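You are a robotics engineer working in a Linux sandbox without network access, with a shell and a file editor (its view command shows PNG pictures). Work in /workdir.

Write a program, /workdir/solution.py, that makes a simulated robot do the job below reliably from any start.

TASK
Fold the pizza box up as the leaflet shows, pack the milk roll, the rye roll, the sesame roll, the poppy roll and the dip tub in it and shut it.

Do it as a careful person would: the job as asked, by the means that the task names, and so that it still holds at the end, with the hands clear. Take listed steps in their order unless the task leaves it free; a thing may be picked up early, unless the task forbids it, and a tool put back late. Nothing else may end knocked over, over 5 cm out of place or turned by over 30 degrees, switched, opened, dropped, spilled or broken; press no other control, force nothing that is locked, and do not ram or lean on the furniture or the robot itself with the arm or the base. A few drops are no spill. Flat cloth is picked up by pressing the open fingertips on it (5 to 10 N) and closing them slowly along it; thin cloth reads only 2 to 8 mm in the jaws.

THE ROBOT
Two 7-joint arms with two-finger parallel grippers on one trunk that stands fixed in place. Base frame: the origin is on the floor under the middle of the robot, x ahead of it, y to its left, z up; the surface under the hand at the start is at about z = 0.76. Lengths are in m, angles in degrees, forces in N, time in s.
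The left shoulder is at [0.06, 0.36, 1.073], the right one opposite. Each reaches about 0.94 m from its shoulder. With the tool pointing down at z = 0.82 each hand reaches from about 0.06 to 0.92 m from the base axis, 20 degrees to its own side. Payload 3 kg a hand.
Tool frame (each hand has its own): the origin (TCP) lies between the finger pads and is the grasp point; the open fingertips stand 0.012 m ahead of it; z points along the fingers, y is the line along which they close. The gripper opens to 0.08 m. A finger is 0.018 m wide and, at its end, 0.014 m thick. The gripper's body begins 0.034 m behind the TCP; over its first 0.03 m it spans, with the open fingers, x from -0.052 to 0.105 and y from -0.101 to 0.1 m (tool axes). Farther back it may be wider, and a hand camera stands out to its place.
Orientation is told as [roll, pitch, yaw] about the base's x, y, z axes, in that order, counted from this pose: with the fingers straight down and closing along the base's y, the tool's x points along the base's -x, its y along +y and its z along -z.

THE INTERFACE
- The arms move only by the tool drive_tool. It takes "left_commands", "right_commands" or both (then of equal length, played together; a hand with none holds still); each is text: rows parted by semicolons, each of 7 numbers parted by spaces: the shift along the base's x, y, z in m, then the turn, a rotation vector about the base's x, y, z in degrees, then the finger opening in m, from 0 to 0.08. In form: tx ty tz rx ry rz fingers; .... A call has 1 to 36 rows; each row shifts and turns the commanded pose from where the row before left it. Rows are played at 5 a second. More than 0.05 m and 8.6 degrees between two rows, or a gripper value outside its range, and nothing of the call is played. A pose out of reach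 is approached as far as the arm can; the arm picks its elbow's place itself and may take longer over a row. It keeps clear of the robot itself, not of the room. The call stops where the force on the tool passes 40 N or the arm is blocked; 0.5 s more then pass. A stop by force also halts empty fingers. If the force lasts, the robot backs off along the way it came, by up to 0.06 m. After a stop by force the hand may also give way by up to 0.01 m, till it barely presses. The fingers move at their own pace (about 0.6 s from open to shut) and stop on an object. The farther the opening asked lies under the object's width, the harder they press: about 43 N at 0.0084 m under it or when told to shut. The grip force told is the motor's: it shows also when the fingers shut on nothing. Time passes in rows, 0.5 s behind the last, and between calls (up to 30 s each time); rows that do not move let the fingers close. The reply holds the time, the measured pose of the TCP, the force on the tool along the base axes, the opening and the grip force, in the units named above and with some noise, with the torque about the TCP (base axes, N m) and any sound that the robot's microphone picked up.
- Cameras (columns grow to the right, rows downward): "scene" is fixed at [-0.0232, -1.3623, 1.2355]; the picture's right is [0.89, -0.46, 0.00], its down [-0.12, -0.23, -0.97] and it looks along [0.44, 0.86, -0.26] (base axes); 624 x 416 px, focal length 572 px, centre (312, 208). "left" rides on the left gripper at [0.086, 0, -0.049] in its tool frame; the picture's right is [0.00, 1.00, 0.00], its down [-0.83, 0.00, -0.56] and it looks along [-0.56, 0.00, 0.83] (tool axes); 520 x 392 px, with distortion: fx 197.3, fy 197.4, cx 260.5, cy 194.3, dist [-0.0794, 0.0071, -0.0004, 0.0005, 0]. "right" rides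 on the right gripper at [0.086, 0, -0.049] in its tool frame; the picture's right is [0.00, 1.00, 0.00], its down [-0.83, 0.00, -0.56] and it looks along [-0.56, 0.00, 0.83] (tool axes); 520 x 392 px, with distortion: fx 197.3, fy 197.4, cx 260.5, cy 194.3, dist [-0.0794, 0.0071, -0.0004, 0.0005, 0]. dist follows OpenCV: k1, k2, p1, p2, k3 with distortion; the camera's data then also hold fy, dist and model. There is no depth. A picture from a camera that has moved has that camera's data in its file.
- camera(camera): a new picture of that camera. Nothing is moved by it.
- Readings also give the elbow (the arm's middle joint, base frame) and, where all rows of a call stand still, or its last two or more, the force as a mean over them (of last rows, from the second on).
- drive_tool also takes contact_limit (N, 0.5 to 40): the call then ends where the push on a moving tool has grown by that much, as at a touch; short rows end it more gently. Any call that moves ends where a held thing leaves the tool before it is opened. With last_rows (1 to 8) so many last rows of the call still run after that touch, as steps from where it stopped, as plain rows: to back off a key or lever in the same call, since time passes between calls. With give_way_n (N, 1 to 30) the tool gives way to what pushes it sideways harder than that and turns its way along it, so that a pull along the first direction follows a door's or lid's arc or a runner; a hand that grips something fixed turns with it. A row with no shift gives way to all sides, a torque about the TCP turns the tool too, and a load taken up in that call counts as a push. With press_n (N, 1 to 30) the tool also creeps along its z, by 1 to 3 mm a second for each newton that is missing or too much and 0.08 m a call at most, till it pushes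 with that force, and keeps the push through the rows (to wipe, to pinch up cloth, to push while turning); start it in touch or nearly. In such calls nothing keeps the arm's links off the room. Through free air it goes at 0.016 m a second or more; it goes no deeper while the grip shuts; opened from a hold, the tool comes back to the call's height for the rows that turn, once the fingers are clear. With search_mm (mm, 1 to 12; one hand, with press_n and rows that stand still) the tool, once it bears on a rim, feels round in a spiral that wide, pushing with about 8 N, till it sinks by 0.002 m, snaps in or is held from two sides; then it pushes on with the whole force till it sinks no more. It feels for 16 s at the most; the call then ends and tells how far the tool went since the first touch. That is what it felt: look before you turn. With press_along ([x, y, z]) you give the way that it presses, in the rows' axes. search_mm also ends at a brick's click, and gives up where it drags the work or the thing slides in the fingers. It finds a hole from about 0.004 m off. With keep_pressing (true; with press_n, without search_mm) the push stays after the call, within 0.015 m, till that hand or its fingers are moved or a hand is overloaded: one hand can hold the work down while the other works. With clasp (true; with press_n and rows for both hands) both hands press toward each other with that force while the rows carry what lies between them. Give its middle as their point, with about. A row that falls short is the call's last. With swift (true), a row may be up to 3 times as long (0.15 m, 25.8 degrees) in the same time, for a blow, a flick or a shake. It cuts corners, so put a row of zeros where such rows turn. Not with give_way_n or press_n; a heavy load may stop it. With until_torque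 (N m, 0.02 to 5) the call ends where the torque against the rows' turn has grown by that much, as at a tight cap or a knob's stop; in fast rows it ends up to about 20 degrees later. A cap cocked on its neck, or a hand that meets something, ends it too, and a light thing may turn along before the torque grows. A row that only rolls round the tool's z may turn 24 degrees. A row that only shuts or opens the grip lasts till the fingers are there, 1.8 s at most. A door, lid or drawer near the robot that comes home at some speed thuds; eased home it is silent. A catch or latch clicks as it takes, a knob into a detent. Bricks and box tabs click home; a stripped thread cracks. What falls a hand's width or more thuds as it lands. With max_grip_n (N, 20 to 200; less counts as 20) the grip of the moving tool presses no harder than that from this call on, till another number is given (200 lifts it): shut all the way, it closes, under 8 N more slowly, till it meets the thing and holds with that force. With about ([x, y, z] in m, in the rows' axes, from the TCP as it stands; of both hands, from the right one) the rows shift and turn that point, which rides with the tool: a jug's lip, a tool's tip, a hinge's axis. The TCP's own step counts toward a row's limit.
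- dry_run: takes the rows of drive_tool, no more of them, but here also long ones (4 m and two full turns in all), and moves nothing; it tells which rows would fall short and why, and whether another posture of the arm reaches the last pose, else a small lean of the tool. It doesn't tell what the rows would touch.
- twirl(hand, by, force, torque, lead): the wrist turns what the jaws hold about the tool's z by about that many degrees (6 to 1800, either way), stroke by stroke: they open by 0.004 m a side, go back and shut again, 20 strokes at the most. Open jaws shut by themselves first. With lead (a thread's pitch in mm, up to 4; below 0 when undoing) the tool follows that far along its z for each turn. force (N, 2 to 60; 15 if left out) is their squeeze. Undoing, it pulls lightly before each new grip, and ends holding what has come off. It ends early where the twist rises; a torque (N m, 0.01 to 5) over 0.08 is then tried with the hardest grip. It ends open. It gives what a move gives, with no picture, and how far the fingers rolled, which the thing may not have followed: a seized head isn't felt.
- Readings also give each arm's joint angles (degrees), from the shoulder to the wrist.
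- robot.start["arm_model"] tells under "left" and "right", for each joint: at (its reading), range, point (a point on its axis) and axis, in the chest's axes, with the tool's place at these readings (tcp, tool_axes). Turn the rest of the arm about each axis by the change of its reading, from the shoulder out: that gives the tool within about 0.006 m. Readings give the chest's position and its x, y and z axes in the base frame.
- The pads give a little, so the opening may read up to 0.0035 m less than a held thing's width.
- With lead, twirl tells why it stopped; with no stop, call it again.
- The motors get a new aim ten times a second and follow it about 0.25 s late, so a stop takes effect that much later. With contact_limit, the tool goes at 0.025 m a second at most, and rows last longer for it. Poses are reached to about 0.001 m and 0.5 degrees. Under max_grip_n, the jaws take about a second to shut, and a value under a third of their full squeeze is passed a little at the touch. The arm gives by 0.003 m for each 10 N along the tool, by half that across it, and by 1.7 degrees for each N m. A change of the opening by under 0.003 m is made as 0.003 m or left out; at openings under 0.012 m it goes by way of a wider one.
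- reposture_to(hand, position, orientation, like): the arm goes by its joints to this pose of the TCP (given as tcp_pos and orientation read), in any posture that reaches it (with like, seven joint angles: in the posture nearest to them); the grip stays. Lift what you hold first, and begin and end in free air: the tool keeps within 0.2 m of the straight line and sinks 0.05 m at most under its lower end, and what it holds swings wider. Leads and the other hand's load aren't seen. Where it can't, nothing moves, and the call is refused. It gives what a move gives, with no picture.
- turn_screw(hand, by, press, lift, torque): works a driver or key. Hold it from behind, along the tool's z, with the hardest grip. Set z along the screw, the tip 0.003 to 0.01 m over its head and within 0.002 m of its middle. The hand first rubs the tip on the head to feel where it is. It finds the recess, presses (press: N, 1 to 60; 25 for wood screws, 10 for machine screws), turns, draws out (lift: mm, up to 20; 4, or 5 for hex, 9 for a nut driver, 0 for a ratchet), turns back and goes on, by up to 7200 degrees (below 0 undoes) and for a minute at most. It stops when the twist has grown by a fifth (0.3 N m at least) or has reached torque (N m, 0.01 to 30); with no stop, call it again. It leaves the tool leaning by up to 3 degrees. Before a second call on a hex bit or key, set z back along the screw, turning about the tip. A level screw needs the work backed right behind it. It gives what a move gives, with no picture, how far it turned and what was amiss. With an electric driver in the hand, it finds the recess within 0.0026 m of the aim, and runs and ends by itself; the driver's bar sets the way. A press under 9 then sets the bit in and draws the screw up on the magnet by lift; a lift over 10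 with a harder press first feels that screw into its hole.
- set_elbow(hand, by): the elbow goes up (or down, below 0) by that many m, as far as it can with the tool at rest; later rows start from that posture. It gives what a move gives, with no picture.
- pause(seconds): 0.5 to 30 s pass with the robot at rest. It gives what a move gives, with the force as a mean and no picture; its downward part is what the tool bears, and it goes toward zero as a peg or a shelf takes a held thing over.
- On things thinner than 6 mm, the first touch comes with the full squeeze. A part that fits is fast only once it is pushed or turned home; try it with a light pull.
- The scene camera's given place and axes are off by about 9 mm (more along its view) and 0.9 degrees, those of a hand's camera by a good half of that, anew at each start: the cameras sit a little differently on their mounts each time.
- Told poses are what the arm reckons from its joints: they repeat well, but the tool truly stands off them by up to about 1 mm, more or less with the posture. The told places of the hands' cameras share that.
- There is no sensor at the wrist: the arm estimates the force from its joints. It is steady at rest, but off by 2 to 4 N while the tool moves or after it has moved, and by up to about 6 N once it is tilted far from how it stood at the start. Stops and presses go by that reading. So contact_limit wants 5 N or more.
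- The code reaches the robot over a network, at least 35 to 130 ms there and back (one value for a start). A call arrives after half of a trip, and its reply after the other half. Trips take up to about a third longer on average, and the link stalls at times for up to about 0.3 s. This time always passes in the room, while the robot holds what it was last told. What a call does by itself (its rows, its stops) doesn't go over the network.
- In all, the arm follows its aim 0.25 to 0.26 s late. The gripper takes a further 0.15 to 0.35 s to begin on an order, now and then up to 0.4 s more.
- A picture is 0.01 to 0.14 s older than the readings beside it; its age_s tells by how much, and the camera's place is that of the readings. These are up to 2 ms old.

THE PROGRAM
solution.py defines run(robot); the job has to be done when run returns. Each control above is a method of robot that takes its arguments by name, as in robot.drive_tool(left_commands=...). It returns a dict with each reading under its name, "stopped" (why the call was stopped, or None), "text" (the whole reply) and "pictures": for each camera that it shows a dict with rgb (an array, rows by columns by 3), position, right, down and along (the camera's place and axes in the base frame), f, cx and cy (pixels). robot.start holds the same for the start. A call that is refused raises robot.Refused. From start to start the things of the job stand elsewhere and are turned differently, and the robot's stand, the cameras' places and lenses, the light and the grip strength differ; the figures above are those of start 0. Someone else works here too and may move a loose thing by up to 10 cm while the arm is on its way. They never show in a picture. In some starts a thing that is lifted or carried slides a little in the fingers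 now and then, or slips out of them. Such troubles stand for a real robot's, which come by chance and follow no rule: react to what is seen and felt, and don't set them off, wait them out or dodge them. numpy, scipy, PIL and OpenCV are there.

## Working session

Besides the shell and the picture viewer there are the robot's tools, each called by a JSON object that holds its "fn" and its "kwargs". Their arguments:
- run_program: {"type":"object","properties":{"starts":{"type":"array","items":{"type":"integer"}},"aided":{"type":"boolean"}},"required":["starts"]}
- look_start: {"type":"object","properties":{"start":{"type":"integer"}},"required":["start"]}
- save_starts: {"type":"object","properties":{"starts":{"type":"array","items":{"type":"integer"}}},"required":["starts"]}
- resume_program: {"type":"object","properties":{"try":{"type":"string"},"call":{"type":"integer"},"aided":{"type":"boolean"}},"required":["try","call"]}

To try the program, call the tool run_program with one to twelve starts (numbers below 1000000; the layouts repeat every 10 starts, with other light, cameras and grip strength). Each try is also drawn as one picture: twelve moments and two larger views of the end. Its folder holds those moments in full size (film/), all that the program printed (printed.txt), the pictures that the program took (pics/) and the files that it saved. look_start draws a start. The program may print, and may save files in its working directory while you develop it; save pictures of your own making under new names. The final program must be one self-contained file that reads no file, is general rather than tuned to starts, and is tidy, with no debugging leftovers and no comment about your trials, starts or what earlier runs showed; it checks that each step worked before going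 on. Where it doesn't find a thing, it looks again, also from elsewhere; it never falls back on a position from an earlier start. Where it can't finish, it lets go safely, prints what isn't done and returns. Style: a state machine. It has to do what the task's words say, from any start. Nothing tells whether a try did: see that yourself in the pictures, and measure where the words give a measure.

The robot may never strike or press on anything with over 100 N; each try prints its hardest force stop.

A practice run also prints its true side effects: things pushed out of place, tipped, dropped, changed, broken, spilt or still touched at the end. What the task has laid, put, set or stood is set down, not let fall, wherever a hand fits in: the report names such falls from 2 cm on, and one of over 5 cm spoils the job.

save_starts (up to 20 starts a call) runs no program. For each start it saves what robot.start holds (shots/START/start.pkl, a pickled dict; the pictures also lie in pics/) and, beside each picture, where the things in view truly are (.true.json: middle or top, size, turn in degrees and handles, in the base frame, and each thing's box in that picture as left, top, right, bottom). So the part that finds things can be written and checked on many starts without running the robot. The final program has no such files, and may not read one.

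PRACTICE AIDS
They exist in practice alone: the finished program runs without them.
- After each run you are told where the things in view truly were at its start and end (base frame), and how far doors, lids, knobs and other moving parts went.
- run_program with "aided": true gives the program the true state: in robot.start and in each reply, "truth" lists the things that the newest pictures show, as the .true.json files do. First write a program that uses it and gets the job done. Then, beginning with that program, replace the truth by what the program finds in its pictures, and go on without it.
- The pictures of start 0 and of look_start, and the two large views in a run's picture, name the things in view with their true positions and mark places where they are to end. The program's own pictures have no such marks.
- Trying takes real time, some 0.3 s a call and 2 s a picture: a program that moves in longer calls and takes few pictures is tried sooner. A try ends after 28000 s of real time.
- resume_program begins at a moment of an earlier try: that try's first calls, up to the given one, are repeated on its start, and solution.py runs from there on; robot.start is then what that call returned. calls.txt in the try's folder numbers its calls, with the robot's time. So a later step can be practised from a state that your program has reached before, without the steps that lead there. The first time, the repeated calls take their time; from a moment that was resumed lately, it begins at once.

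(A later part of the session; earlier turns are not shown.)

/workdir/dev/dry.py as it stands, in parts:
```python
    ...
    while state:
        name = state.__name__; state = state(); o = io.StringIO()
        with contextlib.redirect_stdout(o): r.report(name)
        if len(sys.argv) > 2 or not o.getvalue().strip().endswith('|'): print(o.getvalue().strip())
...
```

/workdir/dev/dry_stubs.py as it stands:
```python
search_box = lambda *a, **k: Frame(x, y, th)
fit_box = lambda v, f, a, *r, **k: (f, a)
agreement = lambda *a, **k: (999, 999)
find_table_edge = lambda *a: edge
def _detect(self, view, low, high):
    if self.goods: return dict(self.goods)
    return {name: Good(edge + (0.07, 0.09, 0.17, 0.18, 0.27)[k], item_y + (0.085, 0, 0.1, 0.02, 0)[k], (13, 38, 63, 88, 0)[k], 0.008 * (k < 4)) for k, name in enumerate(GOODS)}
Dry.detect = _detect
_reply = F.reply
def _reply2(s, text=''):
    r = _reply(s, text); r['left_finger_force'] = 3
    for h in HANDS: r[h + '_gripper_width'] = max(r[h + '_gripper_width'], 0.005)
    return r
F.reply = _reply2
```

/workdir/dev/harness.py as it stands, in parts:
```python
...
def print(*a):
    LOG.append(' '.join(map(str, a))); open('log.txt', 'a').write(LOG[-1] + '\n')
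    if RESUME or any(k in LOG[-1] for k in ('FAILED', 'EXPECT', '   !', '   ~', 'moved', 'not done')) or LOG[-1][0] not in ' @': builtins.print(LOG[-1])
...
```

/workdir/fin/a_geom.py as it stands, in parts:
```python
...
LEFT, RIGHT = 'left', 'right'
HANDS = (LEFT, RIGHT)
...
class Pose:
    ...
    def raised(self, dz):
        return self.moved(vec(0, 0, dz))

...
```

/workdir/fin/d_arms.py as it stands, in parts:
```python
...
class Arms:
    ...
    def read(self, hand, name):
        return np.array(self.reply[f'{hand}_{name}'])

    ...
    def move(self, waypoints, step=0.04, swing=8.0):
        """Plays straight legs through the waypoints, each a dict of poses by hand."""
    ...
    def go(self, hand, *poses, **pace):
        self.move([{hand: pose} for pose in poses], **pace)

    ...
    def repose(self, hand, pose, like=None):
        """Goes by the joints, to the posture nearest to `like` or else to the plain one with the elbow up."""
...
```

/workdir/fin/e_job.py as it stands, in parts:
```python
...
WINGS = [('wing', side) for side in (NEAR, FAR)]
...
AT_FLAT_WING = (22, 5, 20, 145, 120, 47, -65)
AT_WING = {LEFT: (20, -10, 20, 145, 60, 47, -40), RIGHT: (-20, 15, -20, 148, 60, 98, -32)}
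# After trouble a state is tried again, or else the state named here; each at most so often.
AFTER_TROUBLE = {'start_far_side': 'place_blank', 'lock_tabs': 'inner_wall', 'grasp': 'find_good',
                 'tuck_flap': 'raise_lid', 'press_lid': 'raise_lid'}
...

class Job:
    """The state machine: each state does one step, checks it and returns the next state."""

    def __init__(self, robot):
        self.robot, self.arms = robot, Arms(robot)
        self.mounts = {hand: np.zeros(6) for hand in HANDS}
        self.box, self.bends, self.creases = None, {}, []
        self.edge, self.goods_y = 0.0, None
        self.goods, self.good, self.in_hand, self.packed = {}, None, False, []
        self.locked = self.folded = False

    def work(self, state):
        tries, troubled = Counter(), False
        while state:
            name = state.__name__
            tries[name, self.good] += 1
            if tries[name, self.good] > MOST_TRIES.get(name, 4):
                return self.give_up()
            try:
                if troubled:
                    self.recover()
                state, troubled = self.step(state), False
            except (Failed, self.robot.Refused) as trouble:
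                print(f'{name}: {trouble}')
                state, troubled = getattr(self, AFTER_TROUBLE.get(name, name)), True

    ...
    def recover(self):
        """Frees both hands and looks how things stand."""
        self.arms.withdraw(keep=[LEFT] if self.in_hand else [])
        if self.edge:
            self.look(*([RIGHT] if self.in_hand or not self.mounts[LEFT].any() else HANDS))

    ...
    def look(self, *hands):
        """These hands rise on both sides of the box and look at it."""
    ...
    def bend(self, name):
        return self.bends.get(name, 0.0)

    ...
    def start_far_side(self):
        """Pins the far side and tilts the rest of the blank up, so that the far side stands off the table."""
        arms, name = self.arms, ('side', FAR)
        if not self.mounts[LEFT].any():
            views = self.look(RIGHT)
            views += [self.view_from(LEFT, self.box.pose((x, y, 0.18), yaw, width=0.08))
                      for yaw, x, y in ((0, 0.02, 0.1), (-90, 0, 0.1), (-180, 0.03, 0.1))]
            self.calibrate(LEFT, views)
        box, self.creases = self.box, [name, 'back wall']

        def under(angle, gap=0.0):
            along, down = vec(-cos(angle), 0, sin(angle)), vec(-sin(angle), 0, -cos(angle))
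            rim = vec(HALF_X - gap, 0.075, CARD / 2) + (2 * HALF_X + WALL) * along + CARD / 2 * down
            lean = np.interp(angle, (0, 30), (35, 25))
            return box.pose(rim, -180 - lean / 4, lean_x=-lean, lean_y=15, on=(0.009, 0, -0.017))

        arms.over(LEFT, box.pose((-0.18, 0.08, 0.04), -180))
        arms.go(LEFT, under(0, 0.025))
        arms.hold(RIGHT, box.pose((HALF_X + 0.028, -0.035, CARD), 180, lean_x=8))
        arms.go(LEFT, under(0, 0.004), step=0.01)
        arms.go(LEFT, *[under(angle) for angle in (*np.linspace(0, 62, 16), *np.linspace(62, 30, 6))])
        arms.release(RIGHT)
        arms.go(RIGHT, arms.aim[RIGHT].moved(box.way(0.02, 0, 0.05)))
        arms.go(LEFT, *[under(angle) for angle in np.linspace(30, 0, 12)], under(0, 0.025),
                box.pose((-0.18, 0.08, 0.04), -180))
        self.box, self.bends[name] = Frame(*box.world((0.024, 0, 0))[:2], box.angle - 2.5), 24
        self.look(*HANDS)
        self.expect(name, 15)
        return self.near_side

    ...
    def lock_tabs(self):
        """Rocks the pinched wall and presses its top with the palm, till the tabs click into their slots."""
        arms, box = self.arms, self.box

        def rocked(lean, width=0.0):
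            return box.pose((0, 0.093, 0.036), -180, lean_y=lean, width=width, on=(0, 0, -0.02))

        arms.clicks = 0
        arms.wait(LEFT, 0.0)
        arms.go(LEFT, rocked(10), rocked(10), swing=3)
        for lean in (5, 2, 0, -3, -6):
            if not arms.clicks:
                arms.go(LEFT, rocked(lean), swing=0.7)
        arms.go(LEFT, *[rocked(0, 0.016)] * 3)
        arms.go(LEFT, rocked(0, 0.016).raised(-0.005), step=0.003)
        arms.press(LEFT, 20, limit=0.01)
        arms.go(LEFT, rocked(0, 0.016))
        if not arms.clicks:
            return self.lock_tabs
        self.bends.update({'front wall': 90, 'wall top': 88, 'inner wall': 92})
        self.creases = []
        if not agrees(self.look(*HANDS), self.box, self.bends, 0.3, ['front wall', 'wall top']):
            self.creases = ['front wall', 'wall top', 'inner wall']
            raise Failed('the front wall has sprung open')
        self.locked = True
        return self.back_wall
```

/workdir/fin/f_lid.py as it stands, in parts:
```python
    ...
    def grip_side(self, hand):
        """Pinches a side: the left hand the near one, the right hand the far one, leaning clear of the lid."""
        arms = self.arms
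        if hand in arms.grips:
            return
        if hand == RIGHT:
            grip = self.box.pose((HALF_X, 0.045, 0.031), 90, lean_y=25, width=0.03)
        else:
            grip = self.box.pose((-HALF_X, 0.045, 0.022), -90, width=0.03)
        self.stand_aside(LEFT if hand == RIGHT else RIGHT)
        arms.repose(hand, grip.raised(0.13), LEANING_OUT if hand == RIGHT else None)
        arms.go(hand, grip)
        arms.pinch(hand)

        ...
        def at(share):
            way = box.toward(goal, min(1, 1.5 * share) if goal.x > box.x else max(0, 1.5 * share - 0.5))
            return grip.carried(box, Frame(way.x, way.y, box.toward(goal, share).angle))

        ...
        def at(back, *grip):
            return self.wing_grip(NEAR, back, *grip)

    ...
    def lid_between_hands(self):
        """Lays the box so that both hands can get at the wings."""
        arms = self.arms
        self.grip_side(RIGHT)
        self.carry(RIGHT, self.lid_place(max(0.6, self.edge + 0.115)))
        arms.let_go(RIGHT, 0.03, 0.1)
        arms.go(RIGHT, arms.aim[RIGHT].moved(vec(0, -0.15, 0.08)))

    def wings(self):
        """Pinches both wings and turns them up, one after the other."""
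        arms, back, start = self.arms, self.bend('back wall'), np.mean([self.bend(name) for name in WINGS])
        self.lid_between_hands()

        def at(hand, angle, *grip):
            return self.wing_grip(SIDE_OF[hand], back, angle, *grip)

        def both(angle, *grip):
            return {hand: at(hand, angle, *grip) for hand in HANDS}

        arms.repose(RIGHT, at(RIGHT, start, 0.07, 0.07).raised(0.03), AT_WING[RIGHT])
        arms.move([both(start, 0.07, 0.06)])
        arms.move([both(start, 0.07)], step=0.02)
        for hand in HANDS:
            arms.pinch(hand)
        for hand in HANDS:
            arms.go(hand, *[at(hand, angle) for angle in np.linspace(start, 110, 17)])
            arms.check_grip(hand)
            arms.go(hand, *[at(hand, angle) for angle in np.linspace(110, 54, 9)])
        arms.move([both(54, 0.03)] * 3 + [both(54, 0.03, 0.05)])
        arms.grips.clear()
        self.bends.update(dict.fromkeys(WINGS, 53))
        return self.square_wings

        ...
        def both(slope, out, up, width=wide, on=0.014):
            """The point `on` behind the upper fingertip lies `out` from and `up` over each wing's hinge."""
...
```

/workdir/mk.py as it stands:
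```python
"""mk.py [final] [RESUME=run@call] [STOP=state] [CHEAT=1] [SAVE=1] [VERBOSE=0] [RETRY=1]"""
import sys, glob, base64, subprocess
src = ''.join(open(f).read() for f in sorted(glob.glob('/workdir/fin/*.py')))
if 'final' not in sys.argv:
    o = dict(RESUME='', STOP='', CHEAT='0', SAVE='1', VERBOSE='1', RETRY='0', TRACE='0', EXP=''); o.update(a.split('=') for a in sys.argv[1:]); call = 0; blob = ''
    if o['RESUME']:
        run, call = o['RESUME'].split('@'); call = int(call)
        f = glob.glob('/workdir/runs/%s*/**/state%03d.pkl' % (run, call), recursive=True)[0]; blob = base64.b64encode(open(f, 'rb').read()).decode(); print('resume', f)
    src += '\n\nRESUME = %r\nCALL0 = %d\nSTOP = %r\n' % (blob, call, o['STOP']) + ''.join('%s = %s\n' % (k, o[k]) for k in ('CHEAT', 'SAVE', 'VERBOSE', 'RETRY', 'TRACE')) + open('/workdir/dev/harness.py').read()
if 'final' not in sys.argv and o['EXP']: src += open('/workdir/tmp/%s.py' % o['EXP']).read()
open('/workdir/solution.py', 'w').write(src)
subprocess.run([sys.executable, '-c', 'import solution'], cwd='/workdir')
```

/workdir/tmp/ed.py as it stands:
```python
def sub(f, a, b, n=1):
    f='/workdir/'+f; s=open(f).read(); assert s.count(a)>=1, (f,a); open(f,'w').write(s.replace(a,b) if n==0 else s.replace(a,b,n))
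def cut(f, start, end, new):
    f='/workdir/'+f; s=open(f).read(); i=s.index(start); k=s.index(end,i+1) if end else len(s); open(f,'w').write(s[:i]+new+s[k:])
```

{"fn": "resume_program", "kwargs": {"try": "056_start9", "call": 222, "aided": true}}

```text
start 9: the program ran to its end; ended at 503 s after 127 calls; force stops 0; side effects: none; picture: runs/070_start9/film.png
truly, at the start (base frame, m): pizza box middle [0.676, -0.15, 0.761], turned -165.0 degrees; milk roll middle [0.584, 0.204, 0.782], turned -92.0 degrees; pizza box inside top [0.676, -0.152, 0.763], turned -165.0 degrees; rye roll middle [0.581, 0.12, 0.781], turned -67.0 degrees; sesame roll middle [0.67, 0.201, 0.781], turned -42.0 degrees; poppy roll middle [0.667, 0.117, 0.781], turned -17.0 degrees; dip tub middle [0.766, 0.132, 0.773], turned -91.0 degrees; pizza box right side middle [0.562, -0.182, 0.761], turned to 0.0 degrees (shut 90.0, open 0.0); pizza box right back ear middle [0.595, -0.3, 0.761], turned to 0.0 degrees (shut 90.0, open 0.0); pizza box back wall middle [0.709, -0.269, 0.761], turned to -0.0 degrees (shut 90.0, open 0.0); bread board middle [0.626, 0.161, 0.764], turned -92.0 degrees; pizza box right front ear middle [0.529, -0.063, 0.761], turned to -0.0 degrees (shut 90.0, open 0.0); pizza box right lid wing middle [0.637, -0.415, 0.761], turned to 0.0 degrees (shut 90.0, open 0.0); pizza box front wall middle [0.643, -0.031, 0.761], turned to -0.0 degrees (shut 90.0, open 0.0); pizza box lid middle [0.74, -0.383, 0.761], turned to 0.0 degrees (shut 90.0, open 0.0); pizza box left side middle [0.79, -0.119, 0.761], turned to 0.0 degrees (shut 90.0, open 0.0)
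truly, at the end (base frame, m): pizza box middle [0.614, -0.149, 0.761], turned 91.0 degrees; milk roll middle [0.584, 0.204, 0.782], turned -92.0 degrees; pizza box inside top [0.612, -0.149, 0.763], turned 91.0 degrees; rye roll middle [0.604, 0.14, 0.781], turned -67.0 degrees; sesame roll middle [0.67, 0.201, 0.781], turned -42.0 degrees; poppy roll middle [0.667, 0.117, 0.781], turned -17.0 degrees; dip tub middle [0.766, 0.132, 0.773], turned -91.0 degrees; pizza box left lid wing middle [0.39, -0.251, 0.837], turned to 53.5 degrees (shut 90.0, open 0.0); pizza box right lid wing middle [0.388, -0.052, 0.837], turned to 54.3 degrees (shut 90.0, open 0.0); pizza box lid flap middle [0.295, -0.152, 0.877], turned to 49.3 degrees (shut 90.0, open 0.0); pizza box lid middle [0.385, -0.151, 0.82], turned to -1.4 degrees (shut 90.0, open 0.0); pizza box right back ear middle [0.518, -0.088, 0.788], turned to 85.4 degrees (shut 90.0, open 0.0); pizza box left back ear middle [0.519, -0.212, 0.788], turned to 85.8 degrees (shut 90.0, open 0.0); pizza box back wall middle [0.493, -0.15, 0.773], turned to 24.7 degrees (shut 90.0, open 0.0); pizza box right side middle [0.613, -0.058, 0.788], turned to 89.8 degrees (shut 90.0, open 0.0); pizza box left side middle [0.615, -0.24, 0.788], turned to 90.4 degrees (shut 90.0, open 0.0)
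truly, parts that move: pizza box right side turns from 90 (shut) to 0 (open) degrees: 0 at the start, 0 to 155.3 on the way, 89.8 at the end; pizza box right back ear turns from 90 (shut) to 0 (open) degrees: 0 at the start, -59.8 to 162.1 on the way, 85.4 at the end; pizza box back wall turns from 90 (shut) to 0 (open) degrees: -0 at the start, -1.1 to 25.4 on the way, 24.7 at the end; pizza box right front ear turns from 90 (shut) to 0 (open) degrees: -0 at the start, -52.3 to 163.5 on the way, 89.6 at the end; pizza box right lid wing turns from 90 (shut) to 0 (open) degrees: 0 at the start, 0 to 108.6 on the way, 54.3 at the end; pizza box front wall turns from 90 (shut) to 0 (open) degrees: -0 at the start, -0.3 to 90.5 on the way, 89.5 at the end; pizza box lid turns from 90 (shut) to 0 (open) degrees: 0 at the start, -2.1 to 4.4 on the way, -1.4 at the end; pizza box left side turns from 90 (shut) to 0 (open) degrees: 0 at the start, -0.1 to 156.2 on the way, 90.4 at the end
33 w 0.0025 0.0025 [-0. -1.] 0.2 bw 24 lid -1 flap 49 wn 105 wf -0 [-2.  0. -1.] [4. 4. 3.]
   peek 286 l 33/33 w 0.0025 0.0025 [-0. -1.] 0.0 bw 25 lid -1 flap 49 wn 109 wf 0 [-1. -0. -3.] [5. 3. 3.]
   peek 289 l 4/17 w 0.0025 0.0025 [-1. -1.] 0.2 bw 25 lid -1 flap 49 wn 99 wf -0 [-0. -1. -3.] [5. 3. 3.]
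   peek 292 l 8/17 w 0.0025 0.0025 [-1. -1.] 0.2 bw 24 lid -1 flap 49 wn 85 wf -0 [-0. -1. -2.] [4. 3. 2.]
   peek 295 l 12/17 w 0.0025 0.0025 [-0. -1.] 0.2 bw 25 lid -1 flap 49 wn 72 wf -0 [-1. -1. -1.] [3. 4. 3.]
   peek 298 l 16/17 w 0.0025 0.0025 [-0. -1.] 0.0 bw 25 lid -2 flap 49 wn 57 wf -0 [ 0. -0. -1.] [5. 2. 2.]
   peek 301 l 17/17 w 0.0025 0.0025 [-0. -1.] 0.2 bw 25 lid -1 flap 49 wn 54 wf -0 [ 2. -1. -4.] [5. 2. 2.]
   peek 304 r 4/33 w 0.0025 0.0025 [-1. -1.] 0.7 bw 25 lid -2 flap 49 wn 54 wf 9 [ 1.  0. -3.] [6. 2. 2.]
   peek 307 r 8/33 w 0.0025 0.0025 [-1. -1.] 0.7 bw 24 lid -1 flap 49 wn 55 wf 22 [ 2.  0. -3.] [5. 1. 3.]
   peek 310 r 12/33 w 0.0025 0.0025 [-1. -1.] 0.9 bw 24 lid -1 flap 49 wn 55 wf 36 [ 0.  0. -2.] [6. 1. 1.]
   peek 313 r 16/33 w 0.0025 0.0025 [-2. -0.] 0.9 bw 24 lid -0 flap 49 wn 55 wf 49 [ 3.  1. -3.] [ 2. -1.  3.]
   peek 316 r 20/33 w 0.0025 0.0025 [-1. -1.] 0.8 bw 24 lid -0 flap 49 wn 55 wf 64 [ 1.  2. -3.] [ 1. -3.  1.]
   peek 319 r 24/33 w 0.0025 0.0025 [-1. -1.] 0.8 bw 24 lid -0 flap 49 wn 54 wf 78 [ 1.  1. -2.] [ 1. -2.  1.]
   peek 322 r 28/33 w 0.0025 0.0025 [-1. -1.] 0.8 bw 24 lid -0 flap 49 wn 54 wf 92 [ 1.  2. -1.] [ 0. -2.  4.]
   peek 325 r 32/33 w 0.0025 0.0025 [-1. -1.] 0.8 bw 24 lid -1 flap 49 wn 54 wf 105 [ 2.  2. -2.] [ 0. -1.  0.]
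   peek 328 r 33/33 w 0.0025 0.0025 [-1. -0.] 0.2 bw 24 lid -1 flap 49 wn 53 wf 108 [ 2.  5. -3.] [-2. -3.  2.]
   peek 331 r 4/17 w 0.0025 0.0025 [-1. -1.] 0.8 bw 24 lid -1 flap 49 wn 55 wf 99 [ 2.  2. -2.] [1. 1. 2.]
   peek 334 r 8/17 w 0.0025 0.0025 [-1. -1.] 0.2 bw 24 lid -1 flap 49 wn 54 wf 85 [ 2.  3. -1.] [0. 1. 4.]
   peek 337 r 12/17 w 0.0025 0.0025 [-1. -1.] 0.3 bw 24 lid -1 flap 49 wn 54 wf 71 [ 1.  4. -2.] [1. 0. 3.]
   peek 340 r 16/17 w 0.0025 0.0025 [-1. -1.] 0.3 bw 25 lid -1 flap 49 wn 54 wf 58 [ 2.  2. -2.] [4. 1. 2.]
   peek 343 r 17/17 w 0.0025 0.0025 [-1. -1.] 0.7 bw 25 lid -1 flap 49 wn 54 wf 54 [ 2.  1. -2.] [5. 3. 3.]
   peek 346 lr 4/5 w 0.0295 0.0295 [-1. -1.] 0.7 bw 25 lid -1 flap 49 wn 54 wf 54 [ 1.  2. -2.] [3. 2. 1.]
   peek 349 lr 5/5 w 0.0295 0.0295 [-1. -1.] 0.7 bw 25 lid -1 flap 49 wn 54 wf 54 [ 1.  1. -3.] [ 4. -0.  1.]
@349 square_wings
```

```bash
cd /workdir; python - <<'EOF'
exec(open('/workdir/tmp/ed.py').read())
sub('fin/f_lid.py', '''        """Pinches both wings and turns them up, one after the other."""
        arms, back, start = self.arms, self.bend('back wall'), np.mean([self.bend(name) for name in WINGS])
''', '''        """Pinches both wings and turns them up, one after the other, so that the hands pass each other."""
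        arms, back, low = self.arms, self.bend('back wall'), 44
        start = min(low, np.mean([self.bend(name) for name in WINGS]))
''')
sub('fin/f_lid.py', "np.linspace(start, 110, 17)", "np.linspace(start, 102, 16)")
sub('fin/f_lid.py', "np.linspace(110, 54, 9)", "np.linspace(102, low, 9)")
sub('fin/f_lid.py', "arms.move([both(54, 0.03)] * 3 + [both(54, 0.03, 0.05)])", "arms.move([both(low, 0.03)] * 3 + [both(low, 0.03, 0.05)])")
sub('fin/f_lid.py', "dict.fromkeys(WINGS, 53)", "dict.fromkeys(WINGS, 49)")
sub('fin/f_lid.py', '''        self.creases = []
        self.look(*HANDS)
        self.grip_side(LEFT)''', '''        self.look(*HANDS)
        self.grip_side(LEFT)''')
cut('fin/e_job.py', "AFTER_TROUBLE = ", "\n\n\nclass Job", '''AFTER_TROUBLE = {'start_far_side': 'place_blank', 'lock_tabs': 'inner_wall', 'flap': 'turn_back', 'wings': 'turn_back',
                 'square_wings': 'turn_back', 'grasp': 'find_good', 'tuck_flap': 'raise_lid', 'press_lid': 'raise_lid'}
MOST_TRIES = {'place_blank': 12, 'lock_tabs': 6, 'turn_back': 8, 'find_good': 8, 'grasp': 8, 'stow': 6, 'tuck_flap': 6}''')
sub('dev/dry.py', "name = state.__name__; state = state(); o = io.StringIO()", """name = state.__name__; state = state(); o = io.StringIO()
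        if again and name == again[0][0]: state = getattr(job, again.pop(0)[1]); job.recover(); print('again', state.__name__)""")
sub('dev/dry.py', "    while state:", "    again = [a.split('>') for a in os.environ.get('AGAIN', '').split()]\n    while state:")
EOF
AGAIN="flap>turn_back turn_back>flap wings>turn_back turn_back>wings turn_back>square_wings turn_back>back_wall" python dev/dry.py 0459 | grep -v 'inner_wall\|lock_tabs'
```

```text
== layout 0
again turn_back
again flap
turn_back    | errl=-230( look+8<turn_back+8) ml=-11(j4 carry+9<turn_back+5) tablel=-4(hand carry+9<turn_back+5)
again turn_back
wings        | errl=-75( wings+14) ml=0(j2 wings+13)
again wings
again square_wings
again back_wall
time 1119.1000000000668
== layout 4
again turn_back
again flap
turn_back    | errl=-30( grip_side+12<turn_back+4) ml=3(j4 grip_side+11<turn_back+4)
again turn_back
wings        | errl=-74( wings+14) ml=0(j2 wings+13) tablel=-4(fore2 wings+16)
again wings
again square_wings
again back_wall
time 1131.7000000000687
== layout 5
again turn_back
flap         | ml=8(j4 flap+11)
again flap
turn_back    | errl=-268( look+8<turn_back+8) ml=-11(j4 carry+9<turn_back+5) tablel=-4(hand carry+9<turn_back+5)
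again turn_back
wings        | errl=-247( wings+20) ml=0(j2 wings+13)
again wings
again square_wings
again back_wall
time 1122.7000000000673
== layout 9
again turn_back
flap         | ml=8(j4 flap+11)
again flap
turn_back    | errl=-268( look+8<turn_back+8) ml=-11(j4 carry+9<turn_back+5) tablel=-4(hand carry+9<turn_back+5)
again turn_back
wings        | errl=-247( wings+20) ml=0(j2 wings+13)
again wings
again square_wings
again back_wall
time 1132.3000000000688
```

```bash
cd /workdir; python - <<'EOF'
exec(open('/workdir/tmp/ed.py').read())
sub('fin/f_lid.py', '''        start = min(low, np.mean([self.bend(name) for name in WINGS]))
''', '''        start = min(low, np.mean([self.bend(name) for name in WINGS]))
        far_off = [RIGHT] if RIGHT in arms.grips else HANDS
''')
sub('fin/f_lid.py', "        arms.repose(RIGHT, at(RIGHT, start, 0.07, 0.07).raised(0.03), AT_WING[RIGHT])\n",
 "        for hand in far_off:\n            arms.repose(hand, at(hand, start, 0.07, 0.07).raised(0.08), AT_WING[hand])\n")
sub('fin/f_lid.py', '''        self.look(*HANDS)
        self.grip_side(LEFT)''', '''        if self.box.angle < -98:
            self.lid_between_hands()
        self.look(*HANDS)
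        self.grip_side(LEFT)''')
EOF
AGAIN="flap>turn_back turn_back>flap wings>turn_back turn_back>wings turn_back>square_wings turn_back>back_wall" python dev/dry.py 0459 | grep -v 'inner_wall\|lock_tabs'
```

```text
== layout 0
again turn_back
again flap
again turn_back
wings        | errl=-75( wings+16) ml=0(j2 wings+15)
again wings
again square_wings
again back_wall
time 1134.5000000000684
== layout 4
again turn_back
again flap
again turn_back
wings        | errl=-74( wings+16) ml=0(j2 wings+15) tablel=-4(fore2 wings+18)
again wings
again square_wings
again back_wall
time 1147.10000000007
== layout 5
again turn_back
flap         | ml=8(j4 flap+11)
again flap
again turn_back
wings        | errl=-247( wings+22) ml=0(j2 wings+15)
again wings
again square_wings
again back_wall
time 1137.9000000000692
== layout 9
again turn_back
flap         | ml=8(j4 flap+11)
again flap
again turn_back
wings        | errl=-247( wings+22) ml=0(j2 wings+15)
again wings
again square_wings
again back_wall
time 1147.5000000000705
```

```bash
cd /workdir; TRACE=flap+ python dev/dry.py 049 | grep "flap+1[01]\|layout"; TRACE=back_wall+ python dev/dry.py 0 | grep "'l'"; sed -n '/def flap/,/return self.wings/p' fin/f_lid.py
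```

```text
== layout 0
      flap+11 ('l', [4, 6, 14, 166, 114, 76, -62])
      tuck_flap+10 ('r', [-18, 22, 23, 138, 62, 36, -53])
== layout 4
      flap+11 ('l', [7, 8, 19, 163, 122, 73, -62])
      tuck_flap+10 ('r', [-24, 22, 23, 138, 58, 38, -54])
== layout 9
      flap+11 ('l', [3, 6, 12, 166, 112, 76, -62])
flap         | ml=8(j4 flap+11)
      tuck_flap+10 ('r', [-10, 33, 19, 120, 54, 38, -41])
      look+8<back_wall+5 ('l', [-19, 32, 64, 111, -34, 58, -30])
      back_wall+12 ('l', [20, 28, 16, 144, 122, 54, -86])
      back_wall+13 ('l', [23, 33, 17, 139, 126, 52, -88])
      back_wall+14 ('l', [23, 32, 18, 139, 126, 52, -87])
      back_wall+15 ('l', [6, 37, 16, 108, 86, 82, 39])
      back_wall+17 ('l', [13, 29, 19, 142, 115, 70, -60])
      back_wall+18 ('l', [8, 24, 15, 148, 106, 74, -60])
    def flap(self):
        """Creases the lid's flap, but only so far that its spring will hold the lid shut."""
        arms, back, start = self.arms, self.bend('back wall'), self.bend('flap')
        box = self.lid_place(0.67, -105)

        def at(angle, width=0.0, out=0.0):
            flap = fold({'back wall': back, 'flap': angle})['flap']
            return pinch(box, flap.at(0.036, 0.064), cos(65) * flap.u + sin(65) * flap.v,
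                         sin(65) * flap.u - cos(65) * flap.v, width, out)

        self.grip_side(RIGHT)
        arms.go(LEFT, at(start, 0.07, 0.11))
        self.carry(RIGHT, box)
        arms.go(LEFT, at(start, 0.07), step=0.02)
        arms.pinch(LEFT)
        arms.go(LEFT, *[at(angle) for angle in np.linspace(start, 100, 15)])
        arms.check_grip(LEFT)
        arms.go(LEFT, *[at(angle) for angle in np.linspace(100, 50, 8)])
        arms.let_go(LEFT, 0.03, 0.11)
        self.bends['flap'] = 50
        return self.wings
```

```bash
cd /workdir; python - <<'EOF'
exec(open('/workdir/tmp/ed.py').read())
sub('fin/f_lid.py', '''        self.grip_side(RIGHT)
        arms.go(LEFT, at(start, 0.07, 0.11))
''', '''        if RIGHT not in arms.grips:
            self.grip_side(RIGHT)
            arms.repose(LEFT, at(start, 0.07, 0.11).raised(0.1), AT_FLAT_WING)
        arms.go(LEFT, at(start, 0.07, 0.11))
''')
sub('fin/f_lid.py', '''        arms = self.arms
        if hand in arms.grips:
            return
''', '''        arms = self.arms
        if hand in arms.grips:
            return
''')
EOF
AGAIN="flap>turn_back turn_back>flap wings>turn_back turn_back>wings turn_back>square_wings turn_back>back_wall" python dev/dry.py 0459 | grep -v 'inner_wall\|lock_tabs\|again'; python mk.py RETRY=1
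```

```text
== layout 0
time 1132.5000000000684
== layout 4
time 1145.1000000000688
== layout 5
flap         | ml=8(j4 flap+13)
time 1135.900000000069
== layout 9
flap         | ml=8(j4 flap+13)
time 1145.5000000000693
```

{"fn": "run_program", "kwargs": {"starts": [4,1,2,5], "aided": true}}

```text
start 4: the program ran to its end; ended at 552 s after 279 calls; force stops 4, the hardest at 51 N; side effects: none; picture: runs/071_start4/film.png
truly, at the start (base frame, m): pizza box middle [0.563, -0.32, 0.761], turned -164.0 degrees; milk roll middle [0.487, 0.072, 0.782], turned -90.0 degrees; pizza box inside top [0.564, -0.322, 0.763], turned -164.0 degrees; rye roll middle [0.487, -0.012, 0.781], turned -65.0 degrees; sesame roll middle [0.573, 0.072, 0.781], turned -40.0 degrees; poppy roll middle [0.573, -0.012, 0.781], turned -15.0 degrees; dip tub middle [0.666, -0.011, 0.773], turned -77.0 degrees; pizza box leaflet middle [0.83, 0.11, 0.893], turned -75.0 degrees; pizza box right side middle [0.449, -0.352, 0.761], turned to 0.0 degrees (shut 90.0, open 0.0); bread board middle [0.53, 0.03, 0.764], turned -90.0 degrees; pizza box right front ear middle [0.417, -0.234, 0.761], turned to -0.0 degrees (shut 90.0, open 0.0); pizza box right back ear middle [0.483, -0.47, 0.761], turned to 0.0 degrees (shut 90.0, open 0.0); pizza box front wall middle [0.53, -0.201, 0.761], turned to -0.0 degrees (shut 90.0, open 0.0); pizza box back wall middle [0.596, -0.439, 0.761], turned to -0.0 degrees (shut 90.0, open 0.0); pizza box wall top middle [0.522, -0.172, 0.761], turned to -0.0 degrees (shut 90.0, open 0.0); pizza box inner wall middle [0.514, -0.144, 0.761], turned to 0.0 degrees (shut 90.0, open 0.0)
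truly, at the end (base frame, m): pizza box middle [0.646, -0.212, 0.762], turned 88.0 degrees; milk roll middle [0.486, 0.074, 0.782], turned -89.0 degrees; pizza box inside top [0.645, -0.212, 0.764], turned 88.0 degrees; rye roll middle [0.488, -0.01, 0.781], turned -64.0 degrees; sesame roll middle [0.572, 0.075, 0.781], turned -39.0 degrees; poppy roll middle [0.573, -0.009, 0.781], turned -14.0 degrees; dip tub middle [0.666, -0.011, 0.773], turned -77.0 degrees; pizza box wall top middle [0.74, -0.215, 0.815], turned to 87.8 degrees (shut 90.0, open 0.0); pizza box left side middle [0.643, -0.303, 0.789], turned to 91.0 degrees (shut 90.0, open 0.0); pizza box inner wall middle [0.736, -0.215, 0.789], turned to 91.5 degrees (shut 90.0, open 0.0); pizza box front wall middle [0.743, -0.216, 0.788], turned to 89.5 degrees (shut 90.0, open 0.0); pizza box right lid wing middle [0.409, -0.096, 0.787], turned to 9.1 degrees (shut 90.0, open 0.0); pizza box right back ear middle [0.527, -0.118, 0.789], turned to 3.8 degrees (shut 90.0, open 0.0); bread board middle [0.53, 0.032, 0.764], turned -89.0 degrees; pizza box left back ear middle [0.55, -0.271, 0.788], turned to 87.2 degrees (shut 90.0, open 0.0); pizza box right side middle [0.65, -0.12, 0.789], turned to 89.0 degrees (shut 90.0, open 0.0)
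truly, parts that move: pizza box right side turns from 90 (shut) to 0 (open) degrees: 0 at the start, 0 to 155.6 on the way, 89 at the end; pizza box right front ear turns from 90 (shut) to 0 (open) degrees: -0 at the start, -52.8 to 160.8 on the way, 89.6 at the end; pizza box right back ear turns from 90 (shut) to 0 (open) degrees: 0 at the start, -60.8 to 18.5 on the way, 3.8 at the end; pizza box front wall turns from 90 (shut) to 0 (open) degrees: -0 at the start, -0.1 to 90.5 on the way, 89.5 at the end; pizza box back wall turns from 90 (shut) to 0 (open) degrees: -0 at the start, -1.5 to 9.2 on the way, -1.1 at the end; pizza box wall top turns from 90 (shut) to 0 (open) degrees: -0 at the start, -0 to 97.7 on the way, 87.8 at the end; pizza box inner wall turns from 90 (shut) to 0 (open) degrees: 0 at the start, 0 to 111.2 on the way, 91.5 at the end; pizza box left side turns from 90 (shut) to 0 (open) degrees: 0 at the start, -0.1 to 156.7 on the way, 91 at the end
   ! 174 inner_wall stopped in row 15 (left hand): the held thing left the tool; the commanded pose is now the
   ! 175 inner_wall stopped in row 2 (left hand): the held thing left the tool; the commanded pose is now the 
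   ! 209 back_wall stopped in row 16 (left hand): the force on the tool passed its limit at 49 N (the reading
back_wall: stopped in row 16 (left hand): the force on the tool passed its limit at 49 N (the readings are from after the stop)
   ! 231 back_wall stopped in row 15 (left hand): the force on the tool passed its limit at 51 N (the reading
back_wall: stopped in row 15 (left hand): the force on the tool passed its limit at 51 N (the readings are from after the stop)
   ! 253 back_wall stopped in row 15 (left hand): the force on the tool passed its limit at 51 N (the reading
back_wall: stopped in row 15 (left hand): the force on the tool passed its limit at 51 N (the readings are from after the stop)
   ! 275 back_wall stopped in row 15 (left hand): the force on the tool passed its limit at 50 N (the reading
back_wall: stopped in row 15 (left hand): the force on the tool passed its limit at 50 N (the readings are from after the stop)
Not done: folding the box, packing the milk roll, packing the rye roll, packing the sesame roll, packing the poppy roll, packing the dip tub, shutting the box

start 1: the program ran to its end; ended at 807 s after 474 calls; force stops 1, the hardest at 40 N; side effects: none; picture: runs/071_start1/film.png
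truly, at the start (base frame, m): pizza box middle [0.627, -0.153, 0.761], turned 165.0 degrees; milk roll middle [0.487, 0.222, 0.782], turned -90.0 degrees; pizza box inside top [0.627, -0.155, 0.763], turned 165.0 degrees; rye roll middle [0.487, 0.138, 0.781], turned -65.0 degrees; sesame roll middle [0.573, 0.222, 0.781], turned -40.0 degrees; poppy roll middle [0.573, 0.138, 0.781], turned -15.0 degrees; dip tub middle [0.671, 0.11, 0.773], turned -81.0 degrees; pizza box leaflet middle [0.83, 0.26, 0.893], turned -75.0 degrees; bread board middle [0.53, 0.18, 0.764], turned -90.0 degrees; pizza box back wall middle [0.596, -0.273, 0.761], turned to -0.0 degrees (shut 90.0, open 0.0); pizza box right back ear middle [0.482, -0.242, 0.761], turned to 0.0 degrees (shut 90.0, open 0.0); pizza box right side middle [0.513, -0.124, 0.761], turned to 0.0 degrees (shut 90.0, open 0.0); pizza box left back ear middle [0.711, -0.302, 0.761], turned to 0.0 degrees (shut 90.0, open 0.0); pizza box left side middle [0.741, -0.183, 0.761], turned to 0.0 degrees (shut 90.0, open 0.0); pizza box lid middle [0.567, -0.387, 0.761], turned to 0.0 degrees (shut 90.0, open 0.0); pizza box right lid wing middle [0.461, -0.363, 0.761], turned to 0.0 degrees (shut 90.0, open 0.0)
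truly, at the end (base frame, m): pizza box wall top middle [0.521, -0.025, 0.815], turned to 87.8 degrees (shut 90.0, open 0.0); pizza box lid middle [0.521, -0.126, 0.814], turned to 92.9 degrees (shut 90.0, open 0.0); pizza box lid flap middle [0.521, -0.034, 0.79], turned to 86.8 degrees (shut 90.0, open 0.0); pizza box inner wall middle [0.521, -0.029, 0.789], turned to 91.4 degrees (shut 90.0, open 0.0); pizza box front wall middle [0.521, -0.022, 0.788], turned to 89.5 degrees (shut 90.0, open 0.0); pizza box right lid wing middle [0.434, -0.123, 0.793], turned to 91.4 degrees (shut 90.0, open 0.0); pizza box left lid wing middle [0.607, -0.123, 0.793], turned to 91.4 degrees (shut 90.0, open 0.0); pizza box right side middle [0.429, -0.119, 0.788], turned to 89.8 degrees (shut 90.0, open 0.0); pizza box left side middle [0.612, -0.119, 0.788], turned to 90.2 degrees (shut 90.0, open 0.0); pizza box back wall middle [0.521, -0.217, 0.788], turned to 87.7 degrees (shut 90.0, open 0.0); bread board middle [0.53, 0.18, 0.764], turned -90.0 degrees
truly, parts that move: pizza box back wall turns from 90 (shut) to 0 (open) degrees: -0 at the start, -0.1 to 90.5 on the way, 87.7 at the end; pizza box right back ear turns from 90 (shut) to 0 (open) degrees: 0 at the start, -60.5 to 162.8 on the way, 89.5 at the end; pizza box right side turns from 90 (shut) to 0 (open) degrees: 0 at the start, 0 to 155.5 on the way, 89.8 at the end; pizza box left back ear turns from 90 (shut) to 0 (open) degrees: 0 at the start, -55.2 to 163 on the way, 89.5 at the end; pizza box left side turns from 90 (shut) to 0 (open) degrees: 0 at the start, -0.1 to 156.6 on the way, 90.2 at the end; pizza box lid turns from 90 (shut) to 0 (open) degrees: 0 at the start, -1.9 to 92.9 on the way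, 92.9 at the end; pizza box right lid wing turns from 90 (shut) to 0 (open) degrees: 0 at the start, 0 to 172 on the way, 91.4 at the end; pizza box right front ear turns from 90 (shut) to 0 (open) degrees: -0 at the start, -52.8 to 163.8 on the way, 89.6 at the end
   ! 77 far_side stopped in row 4 (left hand): the force on the tool passed its limit at 40 N (the readings
far_side: stopped in row 4 (left hand): the force on the tool passed its limit at 40 N (the readings are from after the stop)
turn_back: it found no way there; nothing moved
   moved poppy roll [ 4. 55.] 0.008 hand z 0.12

start 2: the program ran to its end; ended at 900 s after 518 calls; force stops 0; side effects: none; picture: runs/071_start2/film.png
truly, at the start (base frame, m): pizza box middle [0.549, -0.22, 0.761], turned -157.0 degrees; milk roll middle [0.437, 0.172, 0.782], turned -90.0 degrees; pizza box inside top [0.55, -0.222, 0.763], turned -157.0 degrees; rye roll middle [0.437, 0.088, 0.781], turned -65.0 degrees; sesame roll middle [0.523, 0.172, 0.781], turned -40.0 degrees; poppy roll middle [0.523, 0.088, 0.781], turned -15.0 degrees; dip tub middle [0.621, 0.085, 0.773], turned -82.0 degrees; pizza box left side middle [0.658, -0.174, 0.761], turned to 0.0 degrees (shut 90.0, open 0.0); pizza box front wall middle [0.5, -0.107, 0.761], turned to -0.0 degrees (shut 90.0, open 0.0); pizza box leaflet middle [0.78, 0.21, 0.893], turned -75.0 degrees; pizza box right side middle [0.44, -0.267, 0.761], turned to 0.0 degrees (shut 90.0, open 0.0); pizza box back wall middle [0.598, -0.333, 0.761], turned to -0.0 degrees (shut 90.0, open 0.0); pizza box wall top middle [0.489, -0.079, 0.761], turned to -0.0 degrees (shut 90.0, open 0.0); pizza box left front ear middle [0.609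, -0.061, 0.761], turned to -0.0 degrees (shut 90.0, open 0.0); pizza box left back ear middle [0.706, -0.286, 0.761], turned to 0.0 degrees (shut 90.0, open 0.0); pizza box inner wall middle [0.477, -0.052, 0.761], turned to -0.0 degrees (shut 90.0, open 0.0)
truly, at the end (base frame, m): pizza box wall top middle [0.506, -0.024, 0.815], turned to 87.3 degrees (shut 90.0, open 0.0); pizza box lid middle [0.507, -0.125, 0.814], turned to 92.8 degrees (shut 90.0, open 0.0); pizza box lid flap middle [0.506, -0.033, 0.791], turned to 86.9 degrees (shut 90.0, open 0.0); pizza box inner wall middle [0.506, -0.028, 0.789], turned to 92.0 degrees (shut 90.0, open 0.0); pizza box front wall middle [0.506, -0.021, 0.788], turned to 89.5 degrees (shut 90.0, open 0.0); pizza box right lid wing middle [0.421, -0.122, 0.793], turned to 91.7 degrees (shut 90.0, open 0.0); pizza box right side middle [0.415, -0.118, 0.788], turned to 90.0 degrees (shut 90.0, open 0.0); pizza box left side middle [0.598, -0.117, 0.788], turned to 90.0 degrees (shut 90.0, open 0.0); pizza box back wall middle [0.507, -0.215, 0.788], turned to 87.7 degrees (shut 90.0, open 0.0); bread board middle [0.48, 0.13, 0.764], turned -90.0 degrees; pizza box leaflet middle [0.78, 0.21, 0.893], turned -75.0 degrees
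truly, parts that move: pizza box left side turns from 90 (shut) to 0 (open) degrees: 0 at the start, -0.1 to 156.5 on the way, 90 at the end; pizza box front wall turns from 90 (shut) to 0 (open) degrees: -0 at the start, -0.3 to 90.5 on the way, 89.5 at the end; pizza box right side turns from 90 (shut) to 0 (open) degrees: 0 at the start, 0 to 155.4 on the way, 90 at the end; pizza box back wall turns from 90 (shut) to 0 (open) degrees: -0 at the start, -0.1 to 90.5 on the way, 87.7 at the end; pizza box wall top turns from 90 (shut) to 0 (open) degrees: -0 at the start, -0 to 97.2 on the way, 87.3 at the end; pizza box left front ear turns from 90 (shut) to 0 (open) degrees: -0 at the start, -63.8 to 162.4 on the way, 89.6 at the end; pizza box left back ear turns from 90 (shut) to 0 (open) degrees: 0 at the start, -55.3 to 163.9 on the way, 89.5 at the end; pizza box inner wall turns from 90 (shut) to 0 (open) degrees: -0 at the start, -0 to 110 on the way, 92 at the end
square_wings: a wing has slipped past the fingers
   moved poppy roll [ 53. 156.] 0.008 hand z 0.125

start 5: the program ran to its end; ended at 874 s after 512 calls; force stops 0; side effects: none; picture: runs/071_start5/film.png
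truly, at the start (base frame, m): pizza box middle [0.717, -0.247, 0.761], turned -176.0 degrees; milk roll middle [0.582, 0.175, 0.782], turned -87.0 degrees; pizza box inside top [0.717, -0.248, 0.763], turned -176.0 degrees; rye roll middle [0.587, 0.092, 0.781], turned -62.0 degrees; sesame roll middle [0.668, 0.18, 0.781], turned -37.0 degrees; poppy roll middle [0.672, 0.096, 0.781], turned -12.0 degrees; dip tub middle [0.775, 0.09, 0.773], turned -90.0 degrees; bread board middle [0.627, 0.136, 0.764], turned -87.0 degrees; pizza box right side middle [0.599, -0.256, 0.761], turned to 0.0 degrees (shut 90.0, open 0.0); pizza box right front ear middle [0.59, -0.133, 0.761], turned to -0.0 degrees (shut 90.0, open 0.0); pizza box right back ear middle [0.608, -0.378, 0.761], turned to 0.0 degrees (shut 90.0, open 0.0); pizza box leaflet middle [0.93, 0.21, 0.893], turned -75.0 degrees
truly, at the end (base frame, m): pizza box wall top middle [0.617, -0.027, 0.815], turned to 87.9 degrees (shut 90.0, open 0.0); pizza box lid middle [0.617, -0.128, 0.813], turned to 93.2 degrees (shut 90.0, open 0.0); pizza box lid flap middle [0.617, -0.036, 0.79], turned to 86.6 degrees (shut 90.0, open 0.0); pizza box inner wall middle [0.617, -0.031, 0.789], turned to 91.3 degrees (shut 90.0, open 0.0); pizza box front wall middle [0.617, -0.024, 0.788], turned to 89.5 degrees (shut 90.0, open 0.0); pizza box right lid wing middle [0.531, -0.125, 0.792], turned to 91.8 degrees (shut 90.0, open 0.0); pizza box right side middle [0.525, -0.121, 0.788], turned to 89.8 degrees (shut 90.0, open 0.0); pizza box left lid wing middle [0.703, -0.125, 0.792], turned to 91.5 degrees (shut 90.0, open 0.0); pizza box left side middle [0.708, -0.121, 0.788], turned to 90.0 degrees (shut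 90.0, open 0.0); pizza box back wall middle [0.617, -0.219, 0.788], turned to 87.7 degrees (shut 90.0, open 0.0); bread board middle [0.627, 0.136, 0.764], turned -87.0 degrees; pizza box leaflet middle [0.93, 0.21, 0.893], turned -75.0 degrees
truly, parts that move: pizza box right side turns from 90 (shut) to 0 (open) degrees: 0 at the start, 0 to 155.4 on the way, 89.8 at the end; pizza box right front ear turns from 90 (shut) to 0 (open) degrees: -0 at the start, -53 to 162.2 on the way, 89.6 at the end; pizza box right back ear turns from 90 (shut) to 0 (open) degrees: 0 at the start, -60.2 to 161.8 on the way, 89.5 at the end; pizza box front wall turns from 90 (shut) to 0 (open) degrees: -0 at the start, -0.3 to 90.5 on the way, 89.5 at the end; pizza box wall top turns from 90 (shut) to 0 (open) degrees: -0 at the start, -0 to 97.9 on the way, 87.9 at the end; pizza box inner wall turns from 90 (shut) to 0 (open) degrees: -0 at the start, -0 to 112.4 on the way, 91.3 at the end; pizza box back wall turns from 90 (shut) to 0 (open) degrees: -0 at the start, -0.1 to 90.5 on the way, 87.7 at the end; pizza box right lid wing turns from 90 (shut) to 0 (open) degrees: 0 at the start, 0 to 172 on the way, 91.8 at the end
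   moved sesame roll [  3. 275.] 0.008 hand z 0.125
   moved poppy roll [ 91. 165.] 0.008 hand z 0.125
```

```bash
cd /workdir; sed -n 1,45p runs/071_start4/log.txt | cut -c1-150; echo; echo START1; grep -v '   see\|   peek\|   feel\|^@.*grasp\|^@.*stow\|^@.*find' runs/071_start1/log.txt | sed -n 10,70p | cut -c1-150
```

```text
@0 survey
   look 14 (0.563 -0.320 15.8) err 1.0 0.5 -0.2 1073/1105 | 
@14 survey_goods
   see 16 None False 5
@17 place_blank
   look 23 (0.534 -0.320 2.8) err 0.7 1.0 -0.3 200/201 | 
@23 place_blank
   look 29 (0.449 -0.325 1.7) err 0.5 0.7 -0.3 136/138 | 
@29 place_blank
@29 start_far_side
   look 32 (0.449 -0.325 1.7) err 1.0 1.0 -0.3 81/81 | 
   look 38 (0.449 -0.325 1.7) err -0.6 -0.3 0.1 391/397 | 
   look 54 (0.473 -0.326 -0.8) err -0.3 0.0 0.4 193/195 | sf 24/? bw 1/2
@54 near_side
   look 77 (0.475 -0.325 -1.1) err -0.3 0.2 -0.0 193/195 | sn 88/? sf 24/? bw 0/0
@77 far_side
   look 97 (0.474 -0.327 -2.1) err 2.2 0.3 -0.3 105/108 | sn 88/90 sf 92/90
@97 back_ears
   look 108 (0.530 -0.283 0.0) err 0.7 -0.2 0.1 327/358 | sn 89/? sf 90/?
   look 122 (0.564 -0.269 12.8) err 2.3 0.2 -0.3 173/197 | sn 89/90 sf 87/86 efB 87/? enB 87/4
@122 front_ears
   look 133 (0.449 -0.283 0.0) err 0.8 -0.3 -0.1 218/229 | sn 89/? sf 91/?
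   look 147 (0.450 -0.282 0.0) err 0.6 -0.5 0.2 64/68 | sn 89/? sf 85/? efF 87/86 enF 87/85
@147 square_sides
   look 157 (0.450 -0.282 0.0) err -0.3 -0.3 0.2 195/199 | sn 90/? sf 91/?
@157 front_wall
   look 170 (0.453 -0.281 -0.9) err 0.9 0.4 0.3 78/79 | fw 40/?
@170 inner_wall
   ! 174 inner_wall stopped in row 15 (left hand): the held thing left the tool; the commanded pose is now the
   ! 175 inner_wall stopped in row 2 (left hand): the held thing left the tool; the commanded pose is now the 
@177 lock_tabs
   look 196 (0.455 -0.281 -0.2) err 1.4 -0.1 -0.5 209/214 | 
@196 back_wall
   look 204 (0.643 -0.205 -89.8) err 0.5 0.9 0.6 157/158 | 
   ! 209 back_wall stopped in row 16 (left hand): the force on the tool passed its limit at 49 N (the reading
back_wall: stopped in row 16 (left hand): the force on the tool passed its limit at 49 N (the readings are from after the stop)
   look 218 (0.650 -0.214 -92.1) err -0.6 1.4 0.3 289/344 | bw 9/-2
@218 back_wall
   look 226 (0.640 -0.204 -90.2) err 1.8 1.7 0.1 147/157 | bw 6/?
   ! 231 back_wall stopped in row 15 (left hand): the force on the tool passed its limit at 51 N (the reading
back_wall: stopped in row 15 (left hand): the force on the tool passed its limit at 51 N (the readings are from after the stop)
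   look 240 (0.647 -0.214 -92.0) err -0.4 1.2 0.4 276/339 | bw 9/-1
@240 back_wall
   look 248 (0.640 -0.204 -89.8) err 2.2 1.5 0.1 145/156 | bw 7/?
   ! 253 back_wall stopped in row 15 (left hand): the force on the tool passed its limit at 51 N (the reading

START1
   look 32 (0.448 -0.148 0.8) err 0.4 0.3 -0.2 82/82 | 
   look 38 (0.448 -0.148 0.9) err 0.0 0.6 -0.2 407/413 | 
   look 53 (0.477 -0.149 -1.9) err 0.3 0.5 -0.0 192/201 | sf 24/? bw 1/2
@53 near_side
   look 75 (0.479 -0.148 -2.6) err 0.1 0.5 0.1 193/203 | sn 88/? sf 22/? bw -0/0
@75 far_side
   ! 77 far_side stopped in row 4 (left hand): the force on the tool passed its limit at 40 N (the readings
far_side: stopped in row 4 (left hand): the force on the tool passed its limit at 40 N (the readings are from after the stop)
   look 86 (0.479 -0.148 -2.6) err -0.3 0.4 0.1 194/203 | sn 88/? sf 23/? bw 0/1
@86 far_side
   look 105 (0.478 -0.149 -3.0) err 1.7 -0.0 -0.3 103/105 | sn 88/88 sf 90/89
@105 back_ears
   look 116 (0.530 -0.161 0.4) err 1.1 -0.2 -0.2 364/383 | sn 85/? sf 90/?
   look 130 (0.531 -0.164 -0.0) err 0.7 0.4 -0.3 156/159 | sn 83/85 sf 84/85 efB 87/86 enB 87/86
@130 front_ears
   look 141 (0.448 -0.161 0.0) err 1.4 0.6 -0.0 239/246 | sn 83/? sf 91/?
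   look 153 (0.449 -0.160 0.0) err 0.6 0.4 0.3 80/86 | sn 83/? sf 86/? efF 87/86 enF 87/88
@153 square_sides
   look 163 (0.449 -0.161 0.2) err 0.3 0.2 -0.0 204/209 | sn 90/? sf 90/?
@163 front_wall
   look 176 (0.452 -0.159 -0.8) err 1.2 0.4 0.1 88/89 | fw 40/?
@176 inner_wall
@181 lock_tabs
   look 200 (0.451 -0.160 -0.8) err 0.8 0.9 0.1 220/220 | 
@200 back_wall
   look 208 (0.640 -0.150 -89.8) err 0.1 0.3 0.2 162/164 | 
@215 flap
@223 wings
@236 square_wings
@243 turn_back
   look 249 (0.602 -0.145 -90.0) err -0.8 1.0 0.1 329/333 | bw 23/24
turn_back: it found no way there; nothing moved
   look 261 (0.515 -0.121 0.3) err 0.0 0.9 -0.1 317/322 | bw 22/? flap 52/49 wn 95/92 wf 92/92
@261 turn_back
   look 267 (0.515 -0.121 0.3) err 0.1 0.7 -0.1 319/324 | bw 22/? flap 52/49 wn 96/92 wf 92/92
   look 278 (0.516 -0.121 0.0) err -0.1 0.7 -0.3 318/322 | bw 22/? flap 52/49 wn 97/92 wf 92/92
   - 300 grasp stopped in row 3 (left hand): the held thing left the tool; the commanded pose is now the 
   - 357 grasp stopped in row 3 (left hand): the held thing left the tool; the commanded pose is now the 
   - 365 grasp stopped in row 4 (left hand): the held thing left the tool; the commanded pose is now the 
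   moved poppy roll [ 4. 55.] 0.008 hand z 0.12
@435 raise_lid
   look 440 (0.516 -0.121 0.0) err -0.2 0.7 -0.3 319/323 | bw 23/? lid -1/-2
@446 tuck_flap
@462 press_lid
   look 473 (0.521 -0.119 0.0) err 0.8 1.0 -0.2 416/437 | bw 88/88 lid 91/93
```

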